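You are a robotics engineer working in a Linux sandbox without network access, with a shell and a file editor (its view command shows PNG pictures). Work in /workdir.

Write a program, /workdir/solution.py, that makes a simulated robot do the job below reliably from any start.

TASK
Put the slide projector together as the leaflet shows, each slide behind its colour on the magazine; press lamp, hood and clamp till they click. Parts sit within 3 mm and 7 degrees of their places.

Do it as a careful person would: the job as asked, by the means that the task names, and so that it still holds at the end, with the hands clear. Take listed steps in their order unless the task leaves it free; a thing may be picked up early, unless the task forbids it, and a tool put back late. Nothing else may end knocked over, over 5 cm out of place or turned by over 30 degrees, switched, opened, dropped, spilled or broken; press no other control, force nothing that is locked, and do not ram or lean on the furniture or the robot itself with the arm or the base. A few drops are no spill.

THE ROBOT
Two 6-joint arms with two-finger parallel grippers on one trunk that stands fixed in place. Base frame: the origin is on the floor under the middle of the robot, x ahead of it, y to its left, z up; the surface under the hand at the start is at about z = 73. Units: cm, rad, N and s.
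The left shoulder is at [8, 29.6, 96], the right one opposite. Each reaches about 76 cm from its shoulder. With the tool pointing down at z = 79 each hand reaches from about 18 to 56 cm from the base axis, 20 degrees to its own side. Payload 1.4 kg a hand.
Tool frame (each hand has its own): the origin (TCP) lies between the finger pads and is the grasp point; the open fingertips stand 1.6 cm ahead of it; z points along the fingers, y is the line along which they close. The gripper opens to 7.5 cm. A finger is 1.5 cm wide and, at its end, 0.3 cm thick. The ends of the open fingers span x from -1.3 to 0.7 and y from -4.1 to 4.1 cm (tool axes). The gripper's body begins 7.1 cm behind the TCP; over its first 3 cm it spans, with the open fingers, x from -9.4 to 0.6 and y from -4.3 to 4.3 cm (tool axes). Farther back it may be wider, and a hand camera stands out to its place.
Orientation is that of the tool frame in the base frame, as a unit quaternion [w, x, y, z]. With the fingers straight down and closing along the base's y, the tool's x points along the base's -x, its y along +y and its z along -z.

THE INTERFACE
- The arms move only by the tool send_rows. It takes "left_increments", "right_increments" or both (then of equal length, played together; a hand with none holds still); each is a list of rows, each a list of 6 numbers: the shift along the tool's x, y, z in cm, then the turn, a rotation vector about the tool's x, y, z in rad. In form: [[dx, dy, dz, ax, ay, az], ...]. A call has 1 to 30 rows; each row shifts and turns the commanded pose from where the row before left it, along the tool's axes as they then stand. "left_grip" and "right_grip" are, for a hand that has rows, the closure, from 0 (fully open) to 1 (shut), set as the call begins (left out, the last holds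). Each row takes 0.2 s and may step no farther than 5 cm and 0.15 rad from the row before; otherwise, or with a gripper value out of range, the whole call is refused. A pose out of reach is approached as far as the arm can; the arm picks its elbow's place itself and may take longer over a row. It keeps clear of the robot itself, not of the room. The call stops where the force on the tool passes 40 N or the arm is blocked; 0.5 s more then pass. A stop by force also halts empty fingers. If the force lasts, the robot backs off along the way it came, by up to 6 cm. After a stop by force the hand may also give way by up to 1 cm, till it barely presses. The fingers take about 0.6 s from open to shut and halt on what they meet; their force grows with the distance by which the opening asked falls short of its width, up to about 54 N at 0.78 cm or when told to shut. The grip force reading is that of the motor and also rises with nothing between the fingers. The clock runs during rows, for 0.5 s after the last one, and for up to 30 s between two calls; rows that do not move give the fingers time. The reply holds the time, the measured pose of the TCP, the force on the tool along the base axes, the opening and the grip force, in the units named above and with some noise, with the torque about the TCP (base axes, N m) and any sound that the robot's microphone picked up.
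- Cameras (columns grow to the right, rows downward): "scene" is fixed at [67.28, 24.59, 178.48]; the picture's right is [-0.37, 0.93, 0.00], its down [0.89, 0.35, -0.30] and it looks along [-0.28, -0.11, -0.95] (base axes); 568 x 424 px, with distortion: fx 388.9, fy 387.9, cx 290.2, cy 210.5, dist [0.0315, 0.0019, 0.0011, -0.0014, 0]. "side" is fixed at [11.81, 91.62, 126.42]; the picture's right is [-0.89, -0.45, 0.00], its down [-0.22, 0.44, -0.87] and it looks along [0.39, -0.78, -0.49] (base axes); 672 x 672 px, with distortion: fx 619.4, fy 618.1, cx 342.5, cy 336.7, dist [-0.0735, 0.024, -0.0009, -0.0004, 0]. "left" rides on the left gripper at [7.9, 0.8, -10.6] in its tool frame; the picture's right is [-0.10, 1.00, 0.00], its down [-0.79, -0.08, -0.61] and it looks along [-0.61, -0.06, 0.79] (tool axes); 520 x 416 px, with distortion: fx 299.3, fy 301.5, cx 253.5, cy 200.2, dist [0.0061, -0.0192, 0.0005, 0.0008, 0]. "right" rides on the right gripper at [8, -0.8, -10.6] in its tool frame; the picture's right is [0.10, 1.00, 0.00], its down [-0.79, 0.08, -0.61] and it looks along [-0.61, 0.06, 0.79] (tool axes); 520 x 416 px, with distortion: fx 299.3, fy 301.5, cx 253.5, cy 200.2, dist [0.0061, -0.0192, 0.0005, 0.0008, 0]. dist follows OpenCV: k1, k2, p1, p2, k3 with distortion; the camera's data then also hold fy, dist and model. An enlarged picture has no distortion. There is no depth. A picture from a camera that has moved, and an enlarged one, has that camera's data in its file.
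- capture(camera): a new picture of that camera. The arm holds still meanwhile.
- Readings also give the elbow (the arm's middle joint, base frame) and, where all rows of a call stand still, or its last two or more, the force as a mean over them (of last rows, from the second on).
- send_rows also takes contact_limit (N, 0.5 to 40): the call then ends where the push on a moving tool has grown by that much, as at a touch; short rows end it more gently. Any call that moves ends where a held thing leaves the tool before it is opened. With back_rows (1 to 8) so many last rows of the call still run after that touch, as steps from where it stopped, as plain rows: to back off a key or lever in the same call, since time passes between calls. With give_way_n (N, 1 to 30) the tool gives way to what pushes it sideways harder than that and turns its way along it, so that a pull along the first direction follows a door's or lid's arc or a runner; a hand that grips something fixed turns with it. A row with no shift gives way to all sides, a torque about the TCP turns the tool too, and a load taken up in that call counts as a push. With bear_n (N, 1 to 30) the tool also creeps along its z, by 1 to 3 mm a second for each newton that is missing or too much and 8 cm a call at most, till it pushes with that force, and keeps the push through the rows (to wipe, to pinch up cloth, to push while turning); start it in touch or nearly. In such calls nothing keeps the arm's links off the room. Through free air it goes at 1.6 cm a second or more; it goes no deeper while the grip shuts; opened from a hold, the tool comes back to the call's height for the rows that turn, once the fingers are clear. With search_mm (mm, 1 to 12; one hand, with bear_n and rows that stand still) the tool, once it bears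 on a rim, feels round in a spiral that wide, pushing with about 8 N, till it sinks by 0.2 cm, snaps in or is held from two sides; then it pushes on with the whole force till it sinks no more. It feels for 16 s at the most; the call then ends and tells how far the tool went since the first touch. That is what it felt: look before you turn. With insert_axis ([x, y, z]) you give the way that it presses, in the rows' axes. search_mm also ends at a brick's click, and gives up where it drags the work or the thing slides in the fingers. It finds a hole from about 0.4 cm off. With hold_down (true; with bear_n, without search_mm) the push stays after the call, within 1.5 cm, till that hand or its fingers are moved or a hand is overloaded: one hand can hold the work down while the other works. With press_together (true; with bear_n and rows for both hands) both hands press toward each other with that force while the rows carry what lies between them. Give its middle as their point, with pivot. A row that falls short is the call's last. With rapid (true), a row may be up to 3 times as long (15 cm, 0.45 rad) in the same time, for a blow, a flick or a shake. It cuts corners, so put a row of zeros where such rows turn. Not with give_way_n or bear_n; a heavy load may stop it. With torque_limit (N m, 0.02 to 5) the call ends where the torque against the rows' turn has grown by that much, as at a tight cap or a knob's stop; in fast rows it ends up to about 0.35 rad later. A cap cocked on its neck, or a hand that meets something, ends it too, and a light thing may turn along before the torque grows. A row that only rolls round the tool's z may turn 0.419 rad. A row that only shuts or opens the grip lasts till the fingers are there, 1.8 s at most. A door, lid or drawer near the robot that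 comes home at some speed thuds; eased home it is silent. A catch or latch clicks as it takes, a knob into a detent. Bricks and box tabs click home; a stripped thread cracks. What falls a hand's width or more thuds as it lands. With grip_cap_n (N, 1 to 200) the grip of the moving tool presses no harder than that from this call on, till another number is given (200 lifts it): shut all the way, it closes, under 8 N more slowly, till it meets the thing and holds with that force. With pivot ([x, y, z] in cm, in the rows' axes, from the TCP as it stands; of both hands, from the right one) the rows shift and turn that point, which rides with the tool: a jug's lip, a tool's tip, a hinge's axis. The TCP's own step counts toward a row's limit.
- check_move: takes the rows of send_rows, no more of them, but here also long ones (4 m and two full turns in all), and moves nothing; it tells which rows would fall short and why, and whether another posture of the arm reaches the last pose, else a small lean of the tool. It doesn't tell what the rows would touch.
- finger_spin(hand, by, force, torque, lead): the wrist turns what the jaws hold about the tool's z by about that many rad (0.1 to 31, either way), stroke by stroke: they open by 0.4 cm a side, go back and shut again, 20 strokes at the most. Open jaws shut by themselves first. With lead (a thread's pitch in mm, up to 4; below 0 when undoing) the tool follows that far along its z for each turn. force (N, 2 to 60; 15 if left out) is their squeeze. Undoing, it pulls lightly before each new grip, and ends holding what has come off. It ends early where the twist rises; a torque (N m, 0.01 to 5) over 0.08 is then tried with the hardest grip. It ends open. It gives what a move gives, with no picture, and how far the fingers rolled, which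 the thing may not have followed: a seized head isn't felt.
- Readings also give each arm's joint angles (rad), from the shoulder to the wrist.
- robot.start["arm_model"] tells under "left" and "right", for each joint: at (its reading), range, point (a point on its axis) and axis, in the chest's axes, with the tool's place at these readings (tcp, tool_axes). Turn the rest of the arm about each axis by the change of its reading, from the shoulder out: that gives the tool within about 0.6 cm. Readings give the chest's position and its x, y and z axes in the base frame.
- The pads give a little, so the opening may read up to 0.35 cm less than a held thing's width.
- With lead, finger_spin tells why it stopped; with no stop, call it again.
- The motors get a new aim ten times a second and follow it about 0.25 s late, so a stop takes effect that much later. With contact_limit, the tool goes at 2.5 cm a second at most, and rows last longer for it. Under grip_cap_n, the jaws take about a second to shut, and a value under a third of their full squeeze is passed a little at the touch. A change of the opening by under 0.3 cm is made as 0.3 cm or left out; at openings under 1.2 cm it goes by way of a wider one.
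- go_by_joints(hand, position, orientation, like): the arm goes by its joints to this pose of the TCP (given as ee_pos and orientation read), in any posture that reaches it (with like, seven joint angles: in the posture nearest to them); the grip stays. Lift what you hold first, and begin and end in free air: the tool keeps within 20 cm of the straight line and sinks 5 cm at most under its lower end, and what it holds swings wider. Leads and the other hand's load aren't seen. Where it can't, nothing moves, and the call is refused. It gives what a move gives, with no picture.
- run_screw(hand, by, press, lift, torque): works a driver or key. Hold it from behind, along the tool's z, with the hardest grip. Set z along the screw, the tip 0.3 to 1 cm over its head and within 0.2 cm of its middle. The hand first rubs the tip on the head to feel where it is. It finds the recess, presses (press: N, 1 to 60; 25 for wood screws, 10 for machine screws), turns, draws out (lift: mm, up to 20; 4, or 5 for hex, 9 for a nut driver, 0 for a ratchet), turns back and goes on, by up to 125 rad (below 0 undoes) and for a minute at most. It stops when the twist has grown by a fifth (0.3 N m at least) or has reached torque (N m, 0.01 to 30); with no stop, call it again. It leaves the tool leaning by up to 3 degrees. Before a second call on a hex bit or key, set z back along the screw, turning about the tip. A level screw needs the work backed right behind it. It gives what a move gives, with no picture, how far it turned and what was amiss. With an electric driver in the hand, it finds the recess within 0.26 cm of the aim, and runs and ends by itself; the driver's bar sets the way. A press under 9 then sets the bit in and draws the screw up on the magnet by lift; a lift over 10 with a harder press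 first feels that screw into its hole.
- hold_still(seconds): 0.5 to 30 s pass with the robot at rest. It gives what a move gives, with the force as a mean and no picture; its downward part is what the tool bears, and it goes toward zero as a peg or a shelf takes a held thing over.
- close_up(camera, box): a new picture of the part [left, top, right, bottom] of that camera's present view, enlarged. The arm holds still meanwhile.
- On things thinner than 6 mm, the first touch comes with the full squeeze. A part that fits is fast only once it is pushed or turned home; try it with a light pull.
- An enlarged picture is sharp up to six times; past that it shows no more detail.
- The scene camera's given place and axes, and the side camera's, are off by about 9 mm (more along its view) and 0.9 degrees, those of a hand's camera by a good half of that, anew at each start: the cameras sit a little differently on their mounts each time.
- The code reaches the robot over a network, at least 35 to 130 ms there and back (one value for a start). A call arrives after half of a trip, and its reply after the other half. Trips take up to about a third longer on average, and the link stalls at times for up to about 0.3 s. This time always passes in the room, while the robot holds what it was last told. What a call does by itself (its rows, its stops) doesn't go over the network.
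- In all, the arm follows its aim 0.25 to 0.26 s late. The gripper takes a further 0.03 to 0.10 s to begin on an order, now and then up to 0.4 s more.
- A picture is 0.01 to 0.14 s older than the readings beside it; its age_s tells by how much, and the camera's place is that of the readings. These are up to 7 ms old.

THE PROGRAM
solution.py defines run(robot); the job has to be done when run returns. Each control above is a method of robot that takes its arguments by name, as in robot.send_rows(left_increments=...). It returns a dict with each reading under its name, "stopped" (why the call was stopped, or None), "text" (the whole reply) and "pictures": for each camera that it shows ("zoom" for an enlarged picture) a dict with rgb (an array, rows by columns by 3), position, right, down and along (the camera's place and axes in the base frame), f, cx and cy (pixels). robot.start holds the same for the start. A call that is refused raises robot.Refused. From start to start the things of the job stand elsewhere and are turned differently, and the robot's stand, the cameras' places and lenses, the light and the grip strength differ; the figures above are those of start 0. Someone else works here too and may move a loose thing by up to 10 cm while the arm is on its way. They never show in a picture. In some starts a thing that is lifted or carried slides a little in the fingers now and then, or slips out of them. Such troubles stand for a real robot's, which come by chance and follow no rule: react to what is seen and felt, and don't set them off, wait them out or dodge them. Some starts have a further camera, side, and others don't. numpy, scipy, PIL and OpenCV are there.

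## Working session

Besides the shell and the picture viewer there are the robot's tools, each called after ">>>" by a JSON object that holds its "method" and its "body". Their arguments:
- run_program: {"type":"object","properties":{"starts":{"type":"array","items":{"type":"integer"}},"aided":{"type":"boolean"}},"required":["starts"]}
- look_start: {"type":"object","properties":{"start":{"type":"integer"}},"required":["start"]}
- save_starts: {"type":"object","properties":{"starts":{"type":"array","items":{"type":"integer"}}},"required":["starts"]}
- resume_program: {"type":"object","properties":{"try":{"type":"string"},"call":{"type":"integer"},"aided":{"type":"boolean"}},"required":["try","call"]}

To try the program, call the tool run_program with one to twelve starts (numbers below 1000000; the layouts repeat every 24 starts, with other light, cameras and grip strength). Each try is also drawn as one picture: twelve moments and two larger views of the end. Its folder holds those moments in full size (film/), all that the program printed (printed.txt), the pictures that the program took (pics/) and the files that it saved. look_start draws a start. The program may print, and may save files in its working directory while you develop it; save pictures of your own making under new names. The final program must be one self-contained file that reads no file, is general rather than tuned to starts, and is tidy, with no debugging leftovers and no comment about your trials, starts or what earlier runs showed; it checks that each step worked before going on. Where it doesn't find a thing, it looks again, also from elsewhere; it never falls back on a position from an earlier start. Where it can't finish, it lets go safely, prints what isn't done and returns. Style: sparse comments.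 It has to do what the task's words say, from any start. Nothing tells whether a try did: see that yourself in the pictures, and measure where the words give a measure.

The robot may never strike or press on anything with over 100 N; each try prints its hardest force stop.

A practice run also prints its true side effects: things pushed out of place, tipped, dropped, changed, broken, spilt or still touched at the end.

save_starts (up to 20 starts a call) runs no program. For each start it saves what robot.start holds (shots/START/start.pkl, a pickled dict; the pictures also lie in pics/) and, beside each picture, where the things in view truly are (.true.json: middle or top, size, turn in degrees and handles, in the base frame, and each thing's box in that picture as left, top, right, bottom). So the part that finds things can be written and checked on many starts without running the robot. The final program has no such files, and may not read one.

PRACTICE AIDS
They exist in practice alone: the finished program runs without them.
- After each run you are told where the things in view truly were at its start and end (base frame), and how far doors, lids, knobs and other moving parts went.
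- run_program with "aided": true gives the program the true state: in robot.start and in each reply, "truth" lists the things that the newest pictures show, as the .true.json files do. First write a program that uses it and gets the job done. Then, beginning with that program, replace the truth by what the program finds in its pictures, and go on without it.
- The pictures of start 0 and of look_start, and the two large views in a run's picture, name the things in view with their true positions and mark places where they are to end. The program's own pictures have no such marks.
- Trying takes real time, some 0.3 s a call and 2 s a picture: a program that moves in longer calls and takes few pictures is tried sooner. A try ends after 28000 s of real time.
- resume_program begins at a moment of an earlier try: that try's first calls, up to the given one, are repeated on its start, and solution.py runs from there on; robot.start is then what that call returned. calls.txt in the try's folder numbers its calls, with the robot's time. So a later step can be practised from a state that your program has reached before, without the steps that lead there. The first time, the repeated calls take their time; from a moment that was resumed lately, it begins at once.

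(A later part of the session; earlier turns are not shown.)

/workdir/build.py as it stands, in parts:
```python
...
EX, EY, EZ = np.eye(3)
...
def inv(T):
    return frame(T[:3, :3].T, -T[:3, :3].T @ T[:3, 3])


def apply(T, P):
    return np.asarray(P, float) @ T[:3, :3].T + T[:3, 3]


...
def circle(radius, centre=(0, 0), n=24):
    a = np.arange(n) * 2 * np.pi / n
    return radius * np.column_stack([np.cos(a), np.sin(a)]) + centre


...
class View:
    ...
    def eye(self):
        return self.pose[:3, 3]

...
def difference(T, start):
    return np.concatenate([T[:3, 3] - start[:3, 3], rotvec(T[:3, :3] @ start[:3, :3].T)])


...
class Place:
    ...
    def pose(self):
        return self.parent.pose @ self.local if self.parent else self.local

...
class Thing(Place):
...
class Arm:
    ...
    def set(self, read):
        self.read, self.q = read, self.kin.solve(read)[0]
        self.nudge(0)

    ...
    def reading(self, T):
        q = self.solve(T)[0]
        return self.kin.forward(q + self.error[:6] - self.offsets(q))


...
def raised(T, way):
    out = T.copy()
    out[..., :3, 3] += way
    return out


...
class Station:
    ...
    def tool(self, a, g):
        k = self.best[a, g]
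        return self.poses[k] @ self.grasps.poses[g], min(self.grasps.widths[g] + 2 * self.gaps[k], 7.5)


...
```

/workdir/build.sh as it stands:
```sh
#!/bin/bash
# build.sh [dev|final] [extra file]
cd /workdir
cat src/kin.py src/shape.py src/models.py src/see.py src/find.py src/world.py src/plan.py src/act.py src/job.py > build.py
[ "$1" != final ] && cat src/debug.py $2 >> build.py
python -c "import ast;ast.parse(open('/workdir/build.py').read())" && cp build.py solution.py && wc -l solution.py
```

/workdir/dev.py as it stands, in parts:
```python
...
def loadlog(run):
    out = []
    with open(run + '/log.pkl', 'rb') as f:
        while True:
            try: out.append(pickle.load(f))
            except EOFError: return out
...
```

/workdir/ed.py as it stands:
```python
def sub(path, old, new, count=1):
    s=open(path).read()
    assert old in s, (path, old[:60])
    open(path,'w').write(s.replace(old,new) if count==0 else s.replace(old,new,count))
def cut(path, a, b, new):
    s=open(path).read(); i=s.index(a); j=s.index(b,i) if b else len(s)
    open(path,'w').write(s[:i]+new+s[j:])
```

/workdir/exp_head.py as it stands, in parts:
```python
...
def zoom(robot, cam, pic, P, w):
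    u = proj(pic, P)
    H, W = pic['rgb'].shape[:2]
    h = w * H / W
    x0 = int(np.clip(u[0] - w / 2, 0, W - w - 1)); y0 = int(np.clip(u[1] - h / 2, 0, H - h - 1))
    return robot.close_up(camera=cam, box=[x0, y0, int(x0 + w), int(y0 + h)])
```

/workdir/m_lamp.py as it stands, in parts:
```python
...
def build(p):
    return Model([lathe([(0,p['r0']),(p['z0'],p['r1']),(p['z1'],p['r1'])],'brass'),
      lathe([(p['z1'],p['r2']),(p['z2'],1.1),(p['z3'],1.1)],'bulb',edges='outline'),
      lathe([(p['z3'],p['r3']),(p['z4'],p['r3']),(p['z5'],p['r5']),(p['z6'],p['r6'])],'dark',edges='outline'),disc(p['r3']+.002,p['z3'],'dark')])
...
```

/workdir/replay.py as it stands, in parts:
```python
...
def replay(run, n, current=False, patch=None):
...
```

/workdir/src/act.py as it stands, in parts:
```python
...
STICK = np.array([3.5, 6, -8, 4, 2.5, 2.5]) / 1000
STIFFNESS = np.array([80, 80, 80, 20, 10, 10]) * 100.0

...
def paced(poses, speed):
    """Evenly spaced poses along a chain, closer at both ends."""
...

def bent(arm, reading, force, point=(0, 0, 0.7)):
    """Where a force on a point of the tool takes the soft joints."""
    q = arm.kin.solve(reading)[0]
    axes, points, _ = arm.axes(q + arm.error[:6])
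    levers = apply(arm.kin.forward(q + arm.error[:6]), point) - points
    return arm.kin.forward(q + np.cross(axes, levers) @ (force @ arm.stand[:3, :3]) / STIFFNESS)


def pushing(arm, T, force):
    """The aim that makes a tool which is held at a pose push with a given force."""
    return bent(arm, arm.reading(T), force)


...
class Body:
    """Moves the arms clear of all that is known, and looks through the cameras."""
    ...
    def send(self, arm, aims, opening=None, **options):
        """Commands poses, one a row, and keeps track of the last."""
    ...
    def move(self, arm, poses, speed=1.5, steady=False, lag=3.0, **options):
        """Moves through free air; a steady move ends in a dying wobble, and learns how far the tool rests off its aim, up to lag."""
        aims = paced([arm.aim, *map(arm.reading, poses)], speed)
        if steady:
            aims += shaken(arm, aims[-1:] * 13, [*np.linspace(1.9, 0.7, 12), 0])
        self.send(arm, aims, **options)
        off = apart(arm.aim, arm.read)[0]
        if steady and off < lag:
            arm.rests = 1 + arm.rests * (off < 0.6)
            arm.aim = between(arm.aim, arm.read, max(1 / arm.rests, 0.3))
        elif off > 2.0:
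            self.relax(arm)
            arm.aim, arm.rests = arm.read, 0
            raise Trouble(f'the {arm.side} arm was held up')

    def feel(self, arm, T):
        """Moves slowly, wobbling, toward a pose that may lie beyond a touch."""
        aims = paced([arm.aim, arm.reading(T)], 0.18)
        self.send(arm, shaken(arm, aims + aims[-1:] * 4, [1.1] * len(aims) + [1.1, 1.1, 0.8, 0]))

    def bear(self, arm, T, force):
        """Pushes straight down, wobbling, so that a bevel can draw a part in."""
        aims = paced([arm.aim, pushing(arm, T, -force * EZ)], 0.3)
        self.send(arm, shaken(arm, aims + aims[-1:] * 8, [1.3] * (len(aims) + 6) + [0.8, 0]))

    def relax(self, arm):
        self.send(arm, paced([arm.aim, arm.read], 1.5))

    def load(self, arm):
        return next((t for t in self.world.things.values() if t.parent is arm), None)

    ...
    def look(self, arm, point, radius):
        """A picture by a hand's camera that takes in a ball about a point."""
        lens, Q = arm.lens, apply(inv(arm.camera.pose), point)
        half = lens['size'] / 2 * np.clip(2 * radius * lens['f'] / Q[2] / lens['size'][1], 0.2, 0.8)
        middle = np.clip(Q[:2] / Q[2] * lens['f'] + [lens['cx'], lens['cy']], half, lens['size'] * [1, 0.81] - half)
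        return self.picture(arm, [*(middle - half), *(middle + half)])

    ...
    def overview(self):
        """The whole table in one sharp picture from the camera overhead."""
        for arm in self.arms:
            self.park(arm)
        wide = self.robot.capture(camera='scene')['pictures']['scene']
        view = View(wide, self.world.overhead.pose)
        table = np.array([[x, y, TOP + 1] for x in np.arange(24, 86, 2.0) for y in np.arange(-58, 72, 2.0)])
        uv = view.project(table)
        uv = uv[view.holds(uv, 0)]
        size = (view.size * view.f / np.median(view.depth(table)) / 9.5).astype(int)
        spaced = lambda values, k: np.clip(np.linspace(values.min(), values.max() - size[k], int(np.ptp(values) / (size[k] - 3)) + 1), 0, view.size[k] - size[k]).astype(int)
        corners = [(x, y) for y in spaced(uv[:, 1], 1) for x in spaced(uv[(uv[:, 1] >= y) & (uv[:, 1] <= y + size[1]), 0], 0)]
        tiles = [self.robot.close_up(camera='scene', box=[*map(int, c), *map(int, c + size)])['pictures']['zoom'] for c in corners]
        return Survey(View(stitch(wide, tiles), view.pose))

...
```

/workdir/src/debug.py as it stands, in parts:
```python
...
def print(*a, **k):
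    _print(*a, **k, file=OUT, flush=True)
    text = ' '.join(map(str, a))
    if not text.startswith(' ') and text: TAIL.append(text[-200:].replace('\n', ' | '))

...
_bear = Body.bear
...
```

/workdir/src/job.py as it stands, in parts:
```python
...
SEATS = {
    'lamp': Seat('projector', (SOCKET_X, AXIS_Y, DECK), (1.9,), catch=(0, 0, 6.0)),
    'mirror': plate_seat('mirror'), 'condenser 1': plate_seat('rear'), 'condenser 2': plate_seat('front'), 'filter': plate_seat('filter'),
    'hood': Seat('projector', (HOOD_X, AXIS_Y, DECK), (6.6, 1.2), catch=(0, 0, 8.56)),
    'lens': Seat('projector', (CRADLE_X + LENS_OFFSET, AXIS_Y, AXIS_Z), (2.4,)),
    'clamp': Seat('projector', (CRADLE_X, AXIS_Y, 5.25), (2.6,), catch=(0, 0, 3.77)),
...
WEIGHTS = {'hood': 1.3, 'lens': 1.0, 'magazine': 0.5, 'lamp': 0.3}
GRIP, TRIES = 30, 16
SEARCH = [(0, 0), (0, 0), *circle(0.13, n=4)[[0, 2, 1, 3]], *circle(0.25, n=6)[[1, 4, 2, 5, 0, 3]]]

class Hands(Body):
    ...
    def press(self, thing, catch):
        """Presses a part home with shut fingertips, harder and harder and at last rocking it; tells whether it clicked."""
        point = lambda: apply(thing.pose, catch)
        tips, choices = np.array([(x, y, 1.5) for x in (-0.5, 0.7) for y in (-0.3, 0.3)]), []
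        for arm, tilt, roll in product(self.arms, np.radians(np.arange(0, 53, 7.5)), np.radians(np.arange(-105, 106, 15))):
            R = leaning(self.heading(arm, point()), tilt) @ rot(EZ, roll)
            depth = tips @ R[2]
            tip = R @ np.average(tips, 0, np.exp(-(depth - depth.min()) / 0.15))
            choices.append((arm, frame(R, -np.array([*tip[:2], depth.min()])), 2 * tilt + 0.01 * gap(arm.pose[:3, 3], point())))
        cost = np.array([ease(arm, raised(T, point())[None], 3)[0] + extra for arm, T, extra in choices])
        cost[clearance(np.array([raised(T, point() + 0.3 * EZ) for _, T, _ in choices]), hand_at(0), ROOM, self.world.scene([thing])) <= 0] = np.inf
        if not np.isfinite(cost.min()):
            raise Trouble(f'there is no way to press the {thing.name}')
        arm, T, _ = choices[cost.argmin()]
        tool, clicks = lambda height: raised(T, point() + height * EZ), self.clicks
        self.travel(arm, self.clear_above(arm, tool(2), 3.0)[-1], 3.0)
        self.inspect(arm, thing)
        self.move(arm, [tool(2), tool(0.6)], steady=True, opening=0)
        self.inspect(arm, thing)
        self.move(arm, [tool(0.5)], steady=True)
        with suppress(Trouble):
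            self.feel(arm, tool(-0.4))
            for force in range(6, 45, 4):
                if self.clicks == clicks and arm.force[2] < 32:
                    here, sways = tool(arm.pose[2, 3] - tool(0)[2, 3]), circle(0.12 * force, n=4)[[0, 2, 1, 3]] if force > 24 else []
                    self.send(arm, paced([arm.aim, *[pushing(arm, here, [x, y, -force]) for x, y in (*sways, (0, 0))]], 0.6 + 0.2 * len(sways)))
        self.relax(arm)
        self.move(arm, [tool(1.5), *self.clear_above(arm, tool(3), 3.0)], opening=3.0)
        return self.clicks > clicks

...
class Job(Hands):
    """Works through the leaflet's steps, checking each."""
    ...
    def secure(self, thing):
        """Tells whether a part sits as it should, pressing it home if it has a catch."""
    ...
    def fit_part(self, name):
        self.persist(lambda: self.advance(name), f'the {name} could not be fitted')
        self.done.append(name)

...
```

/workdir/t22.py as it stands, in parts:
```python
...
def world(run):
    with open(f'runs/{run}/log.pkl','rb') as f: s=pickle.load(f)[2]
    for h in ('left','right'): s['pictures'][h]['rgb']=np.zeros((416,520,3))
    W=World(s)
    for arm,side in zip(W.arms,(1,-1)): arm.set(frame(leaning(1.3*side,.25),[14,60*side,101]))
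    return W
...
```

```bash
cd /workdir && cat replay.py t21.py lib.py
```

```text
# replay(run, n, current=False): runs the run's own solution.py (or the current build) on its recorded replies, stops before call n+1; returns (namespace, job)
import sys, os, glob, pickle, tempfile
from dev import loadlog, loadpic
import numpy as np
class Stop(BaseException): pass
class Replay:
    class Refused(Exception): pass
    def __init__(self, run, n):
        self.L, self.n, self.i = loadlog(run), n, 0
        files = sorted((f for f in glob.glob(run + '/pics/*.png') if not os.path.basename(f).startswith('000_')), key=lambda f: int(os.path.basename(f).split('_')[0]))
        self.files = dict(zip([i for i, x in enumerate(self.L) if x[0] in ('capture', 'close_up')], files))
        self.start = self.L[0][2]
        for c, p in self.start['pictures'].items(): p['rgb'] = loadpic(f'{run}/pics/000_{c}')['rgb']
    def __getattr__(self, name):
        def call(**k):
            self.i += 1
            if self.i > self.n or self.i >= len(self.L): raise Stop()
            n, a, r = self.L[self.i]
            if n != name: print('DIVERGED at', self.i, n, name); raise Stop()
            for p in r['pictures'].values(): p['rgb'] = loadpic(self.files[self.i])['rgb']
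            return r
        return call
def replay(run, n, current=False, patch=None):
    run = os.path.abspath(run); src = open('/workdir/build.py' if current else run + '/solution.py').read()
    os.makedirs('/tmp/rp', exist_ok=True); here = os.getcwd(); os.chdir('/tmp/rp')
    ns = {'__name__': 'sol'}; exec(compile(src, 'sol', 'exec'), ns); ns['REPLAY'] = True
    if patch: patch(ns)
    ns['LOG'] = ns['Logged'](Replay(run, n)); job = ns['Job'](ns['LOG'])
    try: job.assemble()
    except Stop: pass
    except (ns['Stuck'], ns['Trouble']) as e: print('ended', e)
    finally: os.chdir(here)
    return ns, job
from lib import *
import sys
def state(run,n):
    f=open(f'/workdir/runs/{run}/views.pkl','rb')
    while True:
        v=pickle.load(f)
        if v[0]>=n: return v
if __name__=='__main__':
  for n in (309,335,356,378,420,446):
    k,_,things,arms=state('022_start55',n); T,op=arms[0]; local=inv(T)@things['lens']
    scene=[(MODELS[t.rstrip(' 12')],P) for t,P in things.items() if t!='lens']
    G=np.array([things['projector']@SEATS['lens'].pose@S@inv(local) for S in ALIKE['lens']])
    c=clearance(raised(G,0.2*EZ),hand_at(op+2*DROP_GAP),ROOM,scene); j=c.argmax(); H=hand_at(op+2*DROP_GAP)
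    d=[(round(float((m.distance(apply(inv(P)@raised(G[j],.2*EZ),H))-ROOM).min()),2),t,H[(m.distance(apply(inv(P)@raised(G[j],.2*EZ),H))-ROOM).argmin()].round(1).tolist()) for (m,P),t in zip(scene,[t for t in things if t!='lens'])]
    print(k,op,inv(local)[:3,3].round(2),np.sort(c)[::-1][:4].round(2),sorted(d)[:2])
from dev import *
for _f in ('shape', 'models', 'see', 'find', 'world', 'plan', 'act', 'job'):
    exec(compile(open(f'/workdir/src/{_f}.py').read(), f'/workdir/src/{_f}.py', 'exec'))
def getview(path, T=None):
    p = loadpic(path); return View(p, camT(p) if T is None else T)
def draw(view, items, others=(), s=1.5, gamma=.7, flip=False, spacing=2.5, label=''):
    im = cv2.resize((255 * (view.rgb[:, :, ::-1] / 255.) ** gamma).astype(np.uint8), None, fx=s, fy=s, interpolation=cv2.INTER_CUBIC)
    for k, (m, T) in enumerate(items):
        e = Edges(view, m, T, list(others) + [x for j, x in enumerate(items) if j != k], spacing, 6000, 1.0)
        uv = ((e.place(view, T)[1] + .5) * s - .5).round().astype(int)
        im[uv[:, 1], uv[:, 0]] = np.where(e.weight[:, None] > .5, [(0, 0, 255), (255, 0, 255), (255, 255, 0)][k % 3], (0, 255, 255))
    if flip: im = im[::-1, ::-1].copy()
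    cv2.putText(im, label, (3, 12), 0, .45, (0, 255, 255), 1)
    return im
def camcov(view, T, s=1., a=3.):
    tcp = view.eye + 13 * view.pose[:3, 2]; A = carry(tcp, T[:3, 3]); return A @ spread(s, a) @ A.T
def Y(d): return turn(EZ, np.radians(d))
def rundir(s): return f'/workdir/runs/{"009" if s < 12 else "010"}_start{s}'
def mosaic(s):
    d = rundir(s) + '/pics/'
    wide = loadpic(d + '004_scene') if os.path.exists(d + '004_scene.png') else loadpic(sorted(glob.glob(d + '*_scene.png'))[1])
    tiles = [p for p in map(loadpic, sorted(glob.glob(d + '*_zoom.png'))) if p['position'][2] > 130]
    return View(stitch(wide, tiles), camT(wide))
def truth(s): return loadlog(rundir(s))[0][2]['truth']
def tpose(r,h):
    q=r[h+'_orientation']; return frame(Rot.from_quat([q[1],q[2],q[3],q[0]]).as_matrix(),r[h+'_ee_pos'])
def startof(s): return pickle.load(open(f'/workdir/shots/{s}/start.pkl','rb'))
```

```bash
cd /workdir && cat > resume.py <<'E'
# python resume.py RUN n [bodyfile]: builds a dev solution that goes on from call n of RUN with the beliefs of that moment; the body defines go(self)
import sys, os, pickle, base64, zlib, subprocess, numpy as np
def dump(job):
    W = job.world; key = {W.overhead: 'overhead', **{a: a.side for a in W.arms}, **{a.camera: a.side + ' cam' for a in W.arms}, **{t: t.name for t in W.things.values()}}
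    return dict(cov=W.filter.cov, blocks={key[o]: k for o, k in W.filter.blocks.items() if o in key}, overhead=W.overhead.local, outline=W.outline, looks=W.looks,
                arms=[dict(error=a.error, aim=a.aim, rests=a.rests, width=a.width, read=a.read, opening=a.opening, cam=a.camera.local) for a in W.arms],
                things=[(t.name, t.local, key.get(t.parent), t.seen) for t in W.things.values()], done=job.done, clicked=job.clicked, pulls=job.pulls)
LOAD = '''
def load_state(job, S):
    W = job.world; W.filter.cov, W.overhead.local, W.outline, W.looks = S['cov'], S['overhead'], S['outline'], S['looks']
    for a, d in zip(W.arms, S['arms']):
        a.error, a.aim, a.rests, a.width, a.opening, a.camera.local = d['error'], d['aim'], d['rests'], d['width'], d['opening'], d['cam']; a.set(d['read'])
    W.things = {n: Thing(n, T) for n, T, _, _ in S['things']}
    key = {'overhead': W.overhead, **{a.side: a for a in W.arms}, **{a.side + ' cam': a.camera for a in W.arms}, **W.things}
    for n, _, p, s in S['things']: W[n].parent, W[n].seen = key.get(p), s
    W.filter.blocks = {key[n]: k for n, k in S['blocks'].items()}
    job.done, job.clicked, job.pulls = S['done'], S['clicked'], S['pulls']
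    return job
'''
def state(run, n):
    f = f'/workdir/runs/{run}/state{n}.pkl'
    if not os.path.exists(f):
        from replay import replay
        from dev import loadlog
        ns, job = replay(f'/workdir/runs/{run}', n); S = dump(job); S['start'] = loadlog(f'/workdir/runs/{run}')[0][2]
        for c, p in S['start']['pictures'].items(): p['rgb'] = np.zeros(job.robot.start['pictures'][c]['rgb'].shape, np.uint8)
        pickle.dump(S, open(f, 'wb'))
    return pickle.load(open(f, 'rb'))
def job_at(run, n, ns):
    S = state(run, n); exec(LOAD, ns)
    return ns['load_state'](ns['Job'](type('R', (), {'start': S['start']})), S)
if __name__ == '__main__':
    run, n = sys.argv[1], int(sys.argv[2]); S = state(run, n)
    body = open(sys.argv[3]).read() if len(sys.argv) > 3 else 'def go(self):\n    self.fit_part(next(n for n in SEATS if n not in self.done))\n'
    open('x.py', 'w').write(f'''
import base64, zlib
S = pickle.loads(zlib.decompress(base64.b64decode({base64.b64encode(zlib.compress(pickle.dumps(S)))!r})))
{LOAD}
{body}
_init = Job.__init__
def init(self, robot):
    robot.start = S['start']; robot.last = {{'clock': 0}}; _init(self, robot); load_state(self, S)
Job.__init__, Job.assemble = init, go
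''')
    subprocess.run(['./build.sh', 'dev', 'x.py'])
E
python - <<'E'
from ed import *
sub('src/job.py','''            for force in range(6, 45, 4):
                if self.clicks == clicks and arm.force[2] < 32:
                    here, sways = tool(arm.pose[2, 3] - tool(0)[2, 3]), circle(0.12 * force, n=4)[[0, 2, 1, 3]] if force > 24 else []
                    self.send(arm, paced([arm.aim, *[pushing(arm, here, [x, y, -force]) for x, y in (*sways, (0, 0))]], 0.6 + 0.2 * len(sways)))
''','''            for force in range(6, 45, 4):
                if self.clicks == clicks and arm.force[2] < 32:
                    self.bear(arm, raised(tool(0), np.clip((arm.pose - tool(0))[:3, 3], [-0.5, -0.5, -2], [0.5, 0.5, 2])), force, inv(T)[:3, 3])
''')
sub('src/act.py','''def pushing(arm, T, force):
    """The aim that makes a tool which is held at a pose push with a given force."""
    return bent(arm, arm.reading(T), force)''','''def pushing(arm, T, force, point=PADS):
    """The aim that makes a tool which is held at a pose push with a given force."""
    return bent(arm, arm.reading(T), force, point)''')
sub('src/act.py','point=(0, 0, 0.7)):','point=PADS):')
sub('src/act.py','STIFFNESS = np','PADS = (0, 0, 0.7)\nSTIFFNESS = np')
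sub('src/act.py','''    def bear(self, arm, T, force):''','''    def bear(self, arm, T, force, point=PADS):''')
sub('src/act.py','pushing(arm, T, -force * EZ)], 0.3)','pushing(arm, T, -force * EZ, point)], 0.3)')
sub('src/debug.py','''def bear(self, arm, T, force):
    _bear(self, arm, T, force)
    print('    bear', (arm.pose - T)[:3, 3])''','''def bear(self, arm, T, force, *a):
    _bear(self, arm, T, force, *a)
    print('    bear', (arm.pose - T)[:3, 3], np.degrees(difference(arm.pose, T)[3:]).round(1))''')
E
cat > b1.py <<'E'
def go(self):
    lamp = self.world['lamp']; R = self.arms[1]
    plain = Body.bear
    def bear(s, *a):
        plain(s, *a); self.look(R, apply(lamp.pose, (0, 0, 4)), 4)
    Body.bear = bear
    self.secure(lamp)
Job.finish = lambda self: None
E
export OMP_NUM_THREADS=1 OPENBLAS_NUM_THREADS=1; time python resume.py 023_start70 84 b1.py
```

```text
2519 solution.py
real	0m22.546s
user	0m21.996s
sys	0m0.521s
```

>>> {"method": "resume_program", "body": {"try": "023_start70", "call": 84}}

```text
start 70: the program ran to its end; ended at 296 s after 51 calls; force stops 0; side effects: none; picture: runs/024_start70/film.png
truly, at the start (base frame, cm): slide projector middle [62.5, 2.4, 77.8], turned -97.0 degrees; lamp mirror middle [49.0, 37.5, 76.3], turned -90.0 degrees; condenser middle [48.6, 43.6, 73.7], turned 6.0 degrees; heat filter middle [49.0, 22.5, 76.3], turned -90.0 degrees; condenser middle [61.1, 43.8, 73.8], turned 90.0 degrees; projection lens middle [77.8, -7.6, 75.2], turned 159.0 degrees; slide magazine middle [59.0, -28.3, 75.1], turned -90.0 degrees; green slide middle [49.0, -28.0, 76.3], turned -90.0 degrees; red slide middle [49.0, -19.0, 76.3], turned -90.0 degrees; white slide middle [49.0, -37.0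, 76.3], turned -90.0 degrees; blue slide middle [49.0, -31.0, 76.3], turned -90.0 degrees; yellow slide middle [49.0, -25.0, 76.3], turned -90.0 degrees; purple slide middle [49.0, -34.0, 76.3], turned -90.0 degrees; orange slide middle [49.0, -22.0, 76.3], turned -90.0 degrees; projector lamp middle [51.6, 25.5, 74.9], turned 91.0 degrees; lamp hood middle [74.2, 30.6, 78.1], turned 42.0 degrees
truly, at the end (base frame, cm): slide projector middle [54.0, 2.2, 77.8], turned -100.0 degrees; lamp mirror middle [49.0, 37.5, 76.3], turned -90.0 degrees; condenser middle [48.6, 43.6, 73.7], turned 6.0 degrees; heat filter middle [49.0, 22.5, 76.3], turned -90.0 degrees; condenser middle [61.1, 43.8, 73.8], turned 90.0 degrees; projection lens middle [77.8, -7.6, 75.2], turned 159.0 degrees; slide magazine middle [59.0, -28.3, 75.1], turned -90.0 degrees; green slide middle [49.0, -28.0, 76.3], turned -90.0 degrees; red slide middle [49.0, -19.0, 76.3], turned -90.0 degrees; white slide middle [49.0, -37.0, 76.3], turned -90.0 degrees; blue slide middle [49.0, -31.0, 76.3], turned -90.0 degrees; yellow slide middle [49.0, -25.0, 76.3], turned -90.0 degrees; purple slide middle [49.0, -34.0, 76.3], turned -90.0 degrees; orange slide middle [49.0, -22.0, 76.3], turned -90.0 degrees; projector lamp middle [59.3, 9.5, 79.1], turned 154.0 degrees; lamp hood middle [74.2, 30.6, 78.1], turned 42.0 degrees
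no click lamp
no click lamp
Not done: lamp, mirror, condenser 1, condenser 2, filter, hood, lens, clamp, magazine, red, orange, yellow, green, blue, purple, white
cpu 3 calls 51
```

```bash
cd /workdir && awk '/^  press/{f=1} /no click/{exit} f' runs/024_start70/trace.txt | sed 's/    @[0-9]* . .*\*/   */' | cut -c1-130 | tail -22; ls runs/024_start70/pics/*.png | sed -n '1,40p' | xargs -n1 basename | tr '\n' ' '; cat mont.py | head -20
```

```text
    #6 t=200.4 l n=17 [58.88, 9.14, 84.2] F[3.2, -0.8, 0.2] op=0.0/25.8 
   *lamp 0.65/62/c0 d=0.01,0.1
    #8 t=204.2 l n=14 [58.92, 9.13, 84.18] F[1.1, -0.8, -0.4] op=0.0/25.7 
    #9 t=206.8 l n=10 [59.15, 9.12, 83.65] F[-0.5, -0.2, 1.1] op=0.0/25.9 
    #10 t=211.3 l n=19 [59.4, 9.24, 83.42] F[-3.6, 2.2, 4.9] op=0.0/25.9 
    bear [ 0.26  0.11 -0.23] [ 0.3 -0.5 -0.2]
    #12 t=215.4 l n=17 [59.43, 9.33, 83.38] F[1.1, -1.2, 10.9] op=0.0/25.1 
    bear [ 0.11  0.08 -0.04] [ 0.2 -0.1 -0.2]
    #14 t=219.6 l n=17 [59.42, 9.42, 83.18] F[-1.5, -0.6, 15.3] op=0.0/26.0 
    bear [ 0.1   0.09 -0.2 ] [ 0.  -0.1 -0.4]
    #16 t=223.7 l n=17 [59.3, 9.38, 83.06] F[-2.5, 1.3, 18.7] op=0.0/25.4 
    bear [-0.02 -0.04 -0.12] [-0.   0.  -0.7]
    #18 t=227.8 l n=17 [59.11, 9.46, 82.76] F[-3.4, 1.4, 23.3] op=0.0/25.9 
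    bear [-0.19  0.08 -0.3 ] [ 0.3  0.4 -0.9]
    #20 t=231.9 l n=17 [58.91, 9.49, 82.17] F[-3.9, 0.8, 25.2] op=0.0/25.8 
    bear [-0.2   0.03 -0.59] [ 0.5  0.2 -1. ]
    #22 t=236.3 l n=18 [58.85, 9.43, 81.91] F[-3.7, 0.4, 30.3] op=0.0/26.0 
    bear [-0.06 -0.06 -0.26] [ 0.1  0.  -1.3]
    #24 t=240.4 l n=17 [58.83, 9.38, 81.79] F[-7.1, 1.8, 35.3] op=0.0/25.5 
    bear [-0.02 -0.05 -0.12] [ 0.1 -0.3 -1.4]
    #26 t=244.1 l n=15 [59.78, 9.07, 83.55] F[-1.7, 0.3, 1.4] op=0.0/26.1 
    #27 t=245.7 l n=5 [58.88, 9.32, 86.3] F[-0.9, 1.2, 0.0] op=3.0/0.1 
109_zoom.png 112_zoom.png 114_zoom.png 116_zoom.png 121_zoom.png 124_zoom.png 126_zoom.png 128_zoom.png 131_zoom.png 133_zoom.png 135_zoom.png 138_zoom.png 142_zoom.png 144_zoom.png 149_zoom.png 151_zoom.png 154_zoom.png 156_zoom.png 158_zoom.png 160_zoom.png 163_zoom.png 165_zoom.png import sys,cv2,numpy as np
# usage: mont.py out cols [flip] files...
out=sys.argv[1]; cols=int(sys.argv[2]); fs=sys.argv[3:]
flip=False; scale=1.0
while fs[0].startswith('-'):
    if fs[0]=='-f': flip=True
    else: scale=float(fs[0][2:])
    fs=fs[1:]
ims=[cv2.imread(f) for f in fs]
if flip: ims=[i[::-1,::-1].copy() for i in ims]
if scale!=1: ims=[cv2.resize(i,None,fx=scale,fy=scale,interpolation=cv2.INTER_AREA if scale<1 else cv2.INTER_CUBIC) for i in ims]
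for i,f in zip(ims,fs): cv2.putText(i,f.split('/')[-1][:-4],(3,12),0,.4,(0,255,255),1)
H=max(i.shape[0] for i in ims);W=max(i.shape[1] for i in ims)
rows=-(-len(ims)//cols)
M=np.zeros((H*rows,W*cols,3),np.uint8)
for k,i in enumerate(ims): M[k//cols*H:k//cols*H+i.shape[0],k%cols*W:k%cols*W+i.shape[1]]=i
cv2.imwrite(out,M)
```

```bash
cd /workdir/runs/024_start70/pics && python /workdir/mont.py /workdir/v/a.png 4 -s0.6 114_zoom.png 116_zoom.png 121_zoom.png 128_zoom.png 131_zoom.png 133_zoom.png 135_zoom.png 138_zoom.png; grep -n " r n=" ../../023_start70/trace.txt | awk -F: '$1<100' | tail -2
```

```text
30:    #32 t=67.3 r n=21 [14.06, -59.92, 101.0] F[0.1, -0.4, 1.2] op=7.49/0.0 
85:    #72 t=163.0 r n=21 [40.32, -12.4, 103.87] F[-0.5, -0.3, -0.8] op=7.49/0.0 
```

View /workdir/v/a.png

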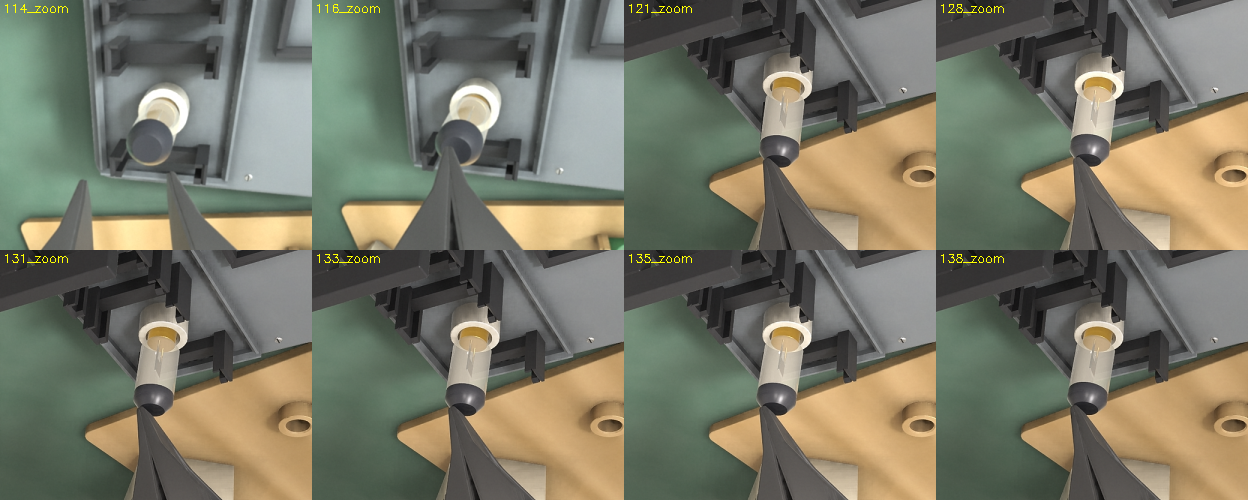

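```bash
cd /workdir/runs/024_start70/pics && python - <<'E'
import cv2,numpy as np
ims=[cv2.imread(f'{n}_zoom.png')[70:350,190:340][::-1,::-1] for n in (121,126,131,138)]
cv2.imwrite('/workdir/v/a.png',cv2.resize(np.hstack(ims),None,fx=2.2,fy=2.2,interpolation=cv2.INTER_CUBIC))
g=lambda n,y0,y1,x0,x1: np.float32(cv2.cvtColor(cv2.imread(f'{n}_zoom.png'),cv2.COLOR_BGR2GRAY))[y0:y1,x0:x1]
for n in (124,126,128,131,133,135,138):
    out=[]
    for box in ((215,255,225,300),(120,165,250,295),(20,100,150,230),(130,175,440,490)):
        W=np.eye(2,3,dtype=np.float32); cv2.findTransformECC(g(121,*box),g(n,*box),W,cv2.MOTION_TRANSLATION); out.append((W[:,2]/29).round(3))
    print(n,*out)
E
```

```text
124 [-0.199 -0.014] [-0.193 -0.004] [-0.185 -0.002] [-0.183 -0.002]
126 [-0.069 -0.043] [-0.01  -0.005] [-0.013 -0.005] [-0.015 -0.003]
128 [-0.091 -0.061] [-0.019 -0.011] [-0.02  -0.005] [-0.014 -0.004]
131 [-0.105 -0.076] [-0.022 -0.014] [-0.028 -0.007] [-0.026 -0.007]
133 [-0.125 -0.097] [-0.034 -0.018] [-0.029 -0.009] [-0.029 -0.008]
135 [-0.163 -0.129] [-0.04  -0.019] [-0.034 -0.011] [-0.034 -0.01 ]
138 [-0.224 -0.174] [-0.048 -0.025] [-0.043 -0.015] [-0.041 -0.014]
```

View /workdir/v/a.png

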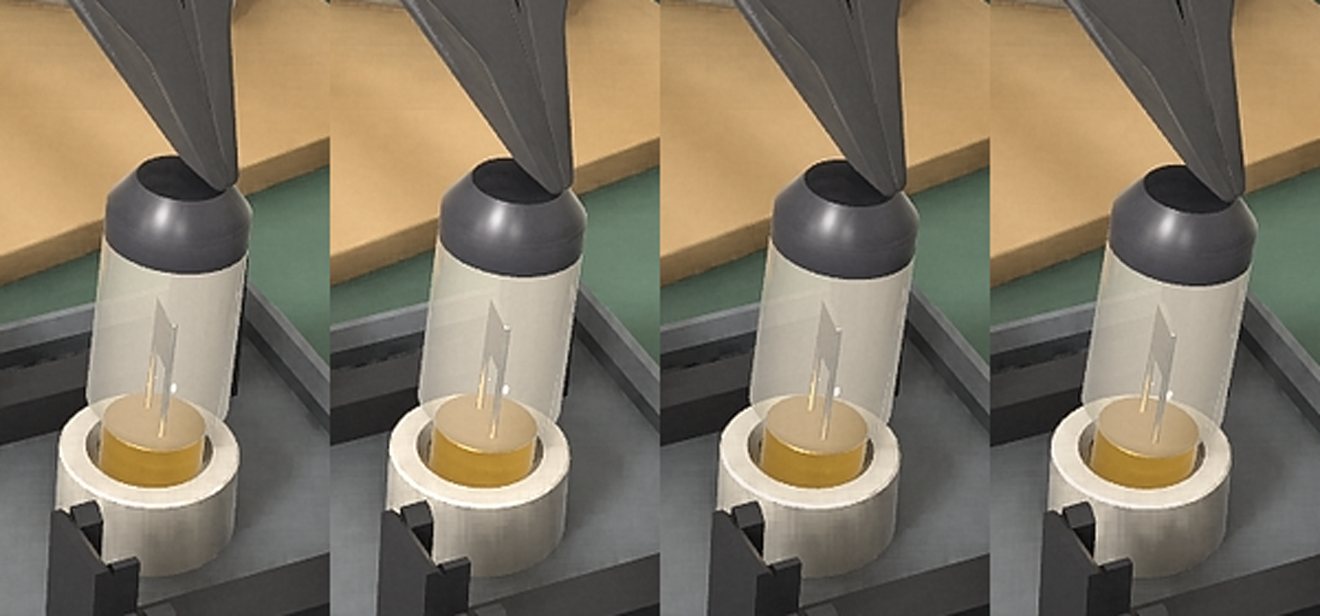

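```bash
cd /workdir && python - <<'E'
from ed import *
cut('src/job.py','''            self.feel(arm, tool(-0.4))
''','''        self.relax(arm)
        self.move(arm, [tool(1.5)''','''            self.send(arm, paced([arm.aim, arm.reading(tool(0)), pushing(arm, tool(0), -4 * EZ, inv(T)[:3, 3])], 0.3))
            for force, slant in PRESSES:
                if self.clicks == clicks and arm.force[2] < 34:
                    here = raised(tool(0), np.clip((arm.pose - tool(0))[:3, 3], [-0.4, -0.4, -2], [0.4, 0.4, 2]))
                    ways = [(0, 0), *circle(slant, n=12)[np.arange(13) % 12], (0, 0)]
                    self.send(arm, paced([arm.aim, *[pushing(arm, here, force * np.array([x, y, -1]), inv(T)[:3, 3]) for x, y in ways]], 0.7))
''')
sub('src/job.py','GRIP, TRIES = 30, 16\n','PRESSES = [(9, 0), (13, 0), (17, 0.06), *product((21, 29), (0.06, 0.13, 0.2, 0.27))]\nGRIP, TRIES = 30, 16\n')
sub('src/act.py','''    def bear(self, arm, T, force, point=PADS):''','''    def bear(self, arm, T, force):''')
sub('src/act.py','pushing(arm, T, -force * EZ, point)], 0.3)','pushing(arm, T, -force * EZ)], 0.3)')
E
cat > b1.py <<'E'
def go(self):
    lamp = self.world['lamp']; R = self.arms[1]
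    plain = Body.send
    def send(s, arm, *a, **k):
        plain(s, arm, *a, **k)
        if arm.opening < 1: self.look(R, apply(lamp.pose, (0, 0, 4)), 4)
    Body.send = send
    self.secure(lamp)
Job.finish = lambda self: None
E
export OMP_NUM_THREADS=1 OPENBLAS_NUM_THREADS=1; python resume.py 023_start70 84 b1.py
```

```text
2523 solution.py
```

>>> {"method": "resume_program", "body": {"try": "023_start70", "call": 84}}

```text
start 70: the program ran to its end; ended at 226 s after 27 calls; force stops 0; side effects: none; picture: runs/025_start70/film.png
truly, at the start (base frame, cm): slide projector middle [62.5, 2.4, 77.8], turned -97.0 degrees; lamp mirror middle [49.0, 37.5, 76.3], turned -90.0 degrees; condenser middle [48.6, 43.6, 73.7], turned 6.0 degrees; heat filter middle [49.0, 22.5, 76.3], turned -90.0 degrees; condenser middle [61.1, 43.8, 73.8], turned 90.0 degrees; projection lens middle [77.8, -7.6, 75.2], turned 159.0 degrees; slide magazine middle [59.0, -28.3, 75.1], turned -90.0 degrees; green slide middle [49.0, -28.0, 76.3], turned -90.0 degrees; red slide middle [49.0, -19.0, 76.3], turned -90.0 degrees; white slide middle [49.0, -37.0, 76.3], turned -90.0 degrees; blue slide middle [49.0, -31.0, 76.3], turned -90.0 degrees; yellow slide middle [49.0, -25.0, 76.3], turned -90.0 degrees; purple slide middle [49.0, -34.0, 76.3], turned -90.0 degrees; orange slide middle [49.0, -22.0, 76.3], turned -90.0 degrees; projector lamp middle [51.6, 25.5, 74.9], turned 91.0 degrees; lamp hood middle [74.2, 30.6, 78.1], turned 42.0 degrees
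truly, at the end (base frame, cm): slide projector middle [54.0, 2.2, 77.8], turned -100.0 degrees; lamp mirror middle [49.0, 37.5, 76.3], turned -90.0 degrees; condenser middle [48.6, 43.6, 73.7], turned 6.0 degrees; heat filter middle [49.0, 22.5, 76.3], turned -90.0 degrees; condenser middle [61.1, 43.8, 73.8], turned 90.0 degrees; projection lens middle [77.8, -7.6, 75.2], turned 159.0 degrees; slide magazine middle [59.0, -28.3, 75.1], turned -90.0 degrees; green slide middle [49.0, -28.0, 76.3], turned -90.0 degrees; red slide middle [49.0, -19.0, 76.3], turned -90.0 degrees; white slide middle [49.0, -37.0, 76.3], turned -90.0 degrees; blue slide middle [49.0, -31.0, 76.3], turned -90.0 degrees; yellow slide middle [49.0, -25.0, 76.3], turned -90.0 degrees; purple slide middle [49.0, -34.0, 76.3], turned -90.0 degrees; orange slide middle [49.0, -22.0, 76.3], turned -90.0 degrees; projector lamp middle [59.3, 9.5, 79.0], turned 155.0 degrees; lamp hood middle [74.2, 30.6, 78.1], turned 42.0 degrees
Not done: lamp, mirror, condenser 1, condenser 2, filter, hood, lens, clamp, magazine, red, orange, yellow, green, blue, purple, white
cpu 3 calls 27
```

```bash
cd /workdir && awk '/^  press/{f=1} /no click/{exit} f' runs/025_start70/trace.txt | sed 's/    @[0-9]* . .*\*/   */' | cut -c1-130 | tail -24; cd runs/025_start70/pics; python - <<'E'
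import cv2,numpy as np,glob,json
fs=[f for f in sorted(glob.glob('*zoom.png')) if json.load(open(f[:-3]+'json'))['position'][1]<-5]
print(fs)
ims=[cv2.imread(f)[70:350,190:340][::-1,::-1] for f in fs[1:4]+fs[-2:-1]]
cv2.imwrite('/workdir/v/a.png',cv2.resize(np.hstack(ims),None,fx=1.6,fy=1.6,interpolation=cv2.INTER_CUBIC))
E
```

```text
  press
    #4 t=196.1 l n=20 [58.76, 9.21, 87.26] F[-2.1, 1.0, -0.6] op=3.0/0.0 
   *lamp 0.66/70/c1 d=0.02,0.1
    #6 t=200.4 l n=17 [58.8, 9.23, 84.01] F[-0.4, -0.6, 0.1] op=0.0/25.5 
   *lamp 0.64/63/c1 d=0.02,0.1
    #9 t=204.4 l n=14 [58.91, 9.11, 84.22] F[-0.4, 0.8, -0.3] op=0.0/26.1 
    #11 t=207.3 l n=11 [58.92, 9.19, 83.53] F[-2.6, 0.5, 2.3] op=0.0/25.7 
    #13 t=209.0 l n=5 [59.15, 9.29, 83.38] F[-0.2, -0.2, 8.2] op=0.0/25.5 
    #15 t=210.6 l n=4 [59.2, 9.37, 83.25] F[-0.9, 0.0, 15.1] op=0.0/25.5 
    #17 t=213.5 l n=11 [59.14, 9.33, 83.12] F[-0.9, 1.1, 15.9] op=0.0/26.0 
    #19 t=216.8 l n=13 [59.02, 9.37, 82.96] F[-3.3, 0.7, 20.9] op=0.0/25.4 
    #21 t=221.4 l n=19 [58.62, 9.25, 82.76] F[-2.8, 2.0, 23.0] op=0.0/25.8  heard: snap
    #23 t=224.1 l n=10 [58.95, 9.01, 83.57] F[1.9, -0.1, 2.9] op=0.0/25.4 
    #25 t=225.6 l n=4 [58.8, 9.1, 86.33] F[-0.3, 0.1, -0.1] op=3.0/0.0 
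  clicked True
   *lamp 0.64/70/c1 d=0.03,0.1
   *lamp 0.75/95/c1 d=0.04,0.1
  in_seat True [0.01 0.09 0.06] [-8.09  4.01  3.09]
Not done: lamp, mirror, condenser 1, condenser 2, filter, hood, lens, clamp, magazine, red, orange, yellow, green, blue, purple, w
cpu 3 calls 27
['110_zoom.png', '117_zoom.png', '120_zoom.png', '123_zoom.png', '125_zoom.png', '127_zoom.png', '129_zoom.png', '131_zoom.png', '134_zoom.png', '136_zoom.png', '139_zoom.png']
```

View /workdir/v/a.png

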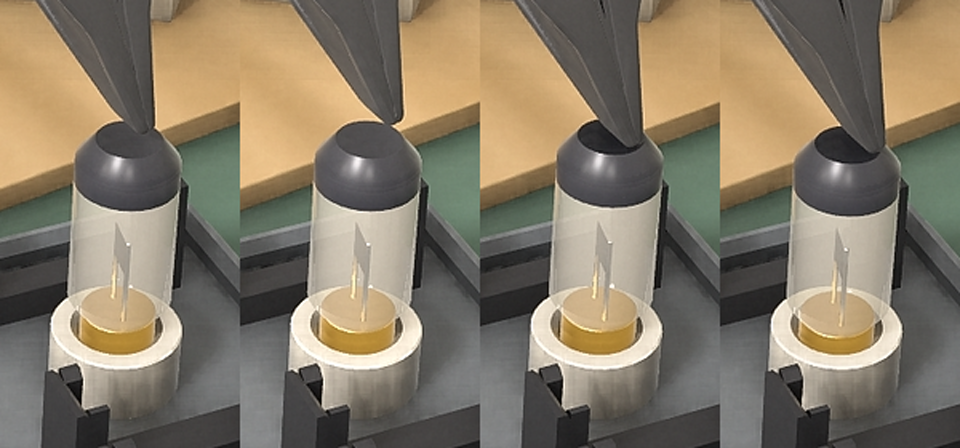

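```bash
cd /workdir && grep -n "def cast" -A28 src/see.py src/shape.py | cut -d- -f3- | head -40; grep -n "class Model" -A75 src/shape.py | grep -n "def \|self\.[a-z_, .self]* =" | cut -c1-200; grep -n "def circle" -A4 src/*.py | head -6
```

```text
src/see.py:57:    def cast(self, uv, scene):
        return cast(self.eye, self.rays(uv), scene)


class Edges:
    """Points along the edges of a model that a view should show, with the step in colour expected at each."""

    def __init__(self, view, model, T, others=(), spacing=6.0, limit=900, gap=1.5):
        eye = apply(inv(T), view.eye)
        f1, f2 = ((eye - model.a) * model.n1).sum(1) > 0, ((eye - model.a) * model.n2).sum(1) > 0
        A, B = apply(T, model.a), apply(T, model.b)
        index = np.flatnonzero(((f1 != f2) | (model.crease & f1)) & (view.depth(A) > 1) & (view.depth(B) > 1))
        length = np.minimum(np.linalg.norm(view.project(A[index]) - view.project(B[index]), axis=1), 2000)
        ends = np.cumsum(length)
        at = np.arange(spacing / 2, ends[-1] if len(ends) else 0, spacing)
        k = np.searchsorted(ends, at)
        index, part = index[k], 1 - (ends[k] - at) / length[k]
        P = A[index] + (B - A)[index] * part[:, None]
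        keep = np.flatnonzero(view.holds(view.project(P), 5))
        keep = keep[np.linspace(0, len(keep) - 1, min(len(keep), 2 * limit)).astype(int)]
        self.index, self.part, self.model = index[keep], part[keep], model
        P, uv, normal = self.place(view, T)
        n = len(P)
        reach, which, solid, paint, facing = [x.reshape(2, n, *x.shape[1:]) for x in view.cast(np.concatenate([uv - gap * normal, uv + gap * normal]), [(model, T), *others])]
        distance = np.linalg.norm(P - view.eye, axis=1)
        slack = 0.03 + 8 * gap * distance / view.f
        own = (which == 0) & (solid == model.owner[self.index]) & (np.abs(reach - distance) < slack)
        seen = own.any(0) & (reach > distance - slack).all(0)
        tone = TONE[paint] + 0.22 * (facing[..., 2:] - 1)

src/shape.py:130:def cast(origin, rays, scene):
    """First hits of unit rays on a list of (model, pose) before the table: range, model, solid, paint and normal."""
    n = len(rays)
    reach, normal = np.full(n, 1e4), np.tile(EZ, (n, 1))
    which, solid, paint = np.full(n, -1), np.full(n, -1), np.where(rays[:, 2] < -0.2, PAINTS['table'], 0)
    for k, (model, T) in enumerate(scene):
        o, D = (origin - T[:3, 3]) @ T[:3, :3], rays @ T[:3, :3]
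        c = model.centre - o
        near = np.flatnonzero(c @ c - (D @ c) ** 2 < model.radius ** 2)
        if not len(near):
2:83-    def __init__(self, solids):
3:84-        self.solids = solids
7:88-        self.owner = np.concatenate([np.full(len(s.a), k) for k, s in drawn])
8:89-        self.low = np.array([s.points.min(0) for s in solids])
9:90-        self.high = np.array([s.points.max(0) for s in solids])
10:91-        self.points = np.concatenate([s.points for s in solids])
11:92-        self.corners = np.array(list(product(*zip(self.low.min(0), self.high.max(0)))))
12:93-        self.centre = self.corners.mean(0)
13:94-        self.radius = np.linalg.norm(self.points - self.centre, axis=1).max()
16:97-        self.shares = {k: a / area.sum() for k, a in enumerate(area) if a and k > PAINTS['glass']}
17:98-        self.field = None
19:100-    def distance(self, P):
23:104-            self.field = np.full(((self.high.max(0) + NEAR - corner) / cell + 1).astype(int), NEAR, np.float16)
36:117-    def skin(self, spacing):
49:130-def cast(origin, rays, scene):
src/shape.py:51:def circle(radius, centre=(0, 0), n=24):
src/shape.py-52-    a = np.arange(n) * 2 * np.pi / n
src/shape.py-53-    return radius * np.column_stack([np.cos(a), np.sin(a)]) + centre
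src/shape.py-54-
src/shape.py-55-
```

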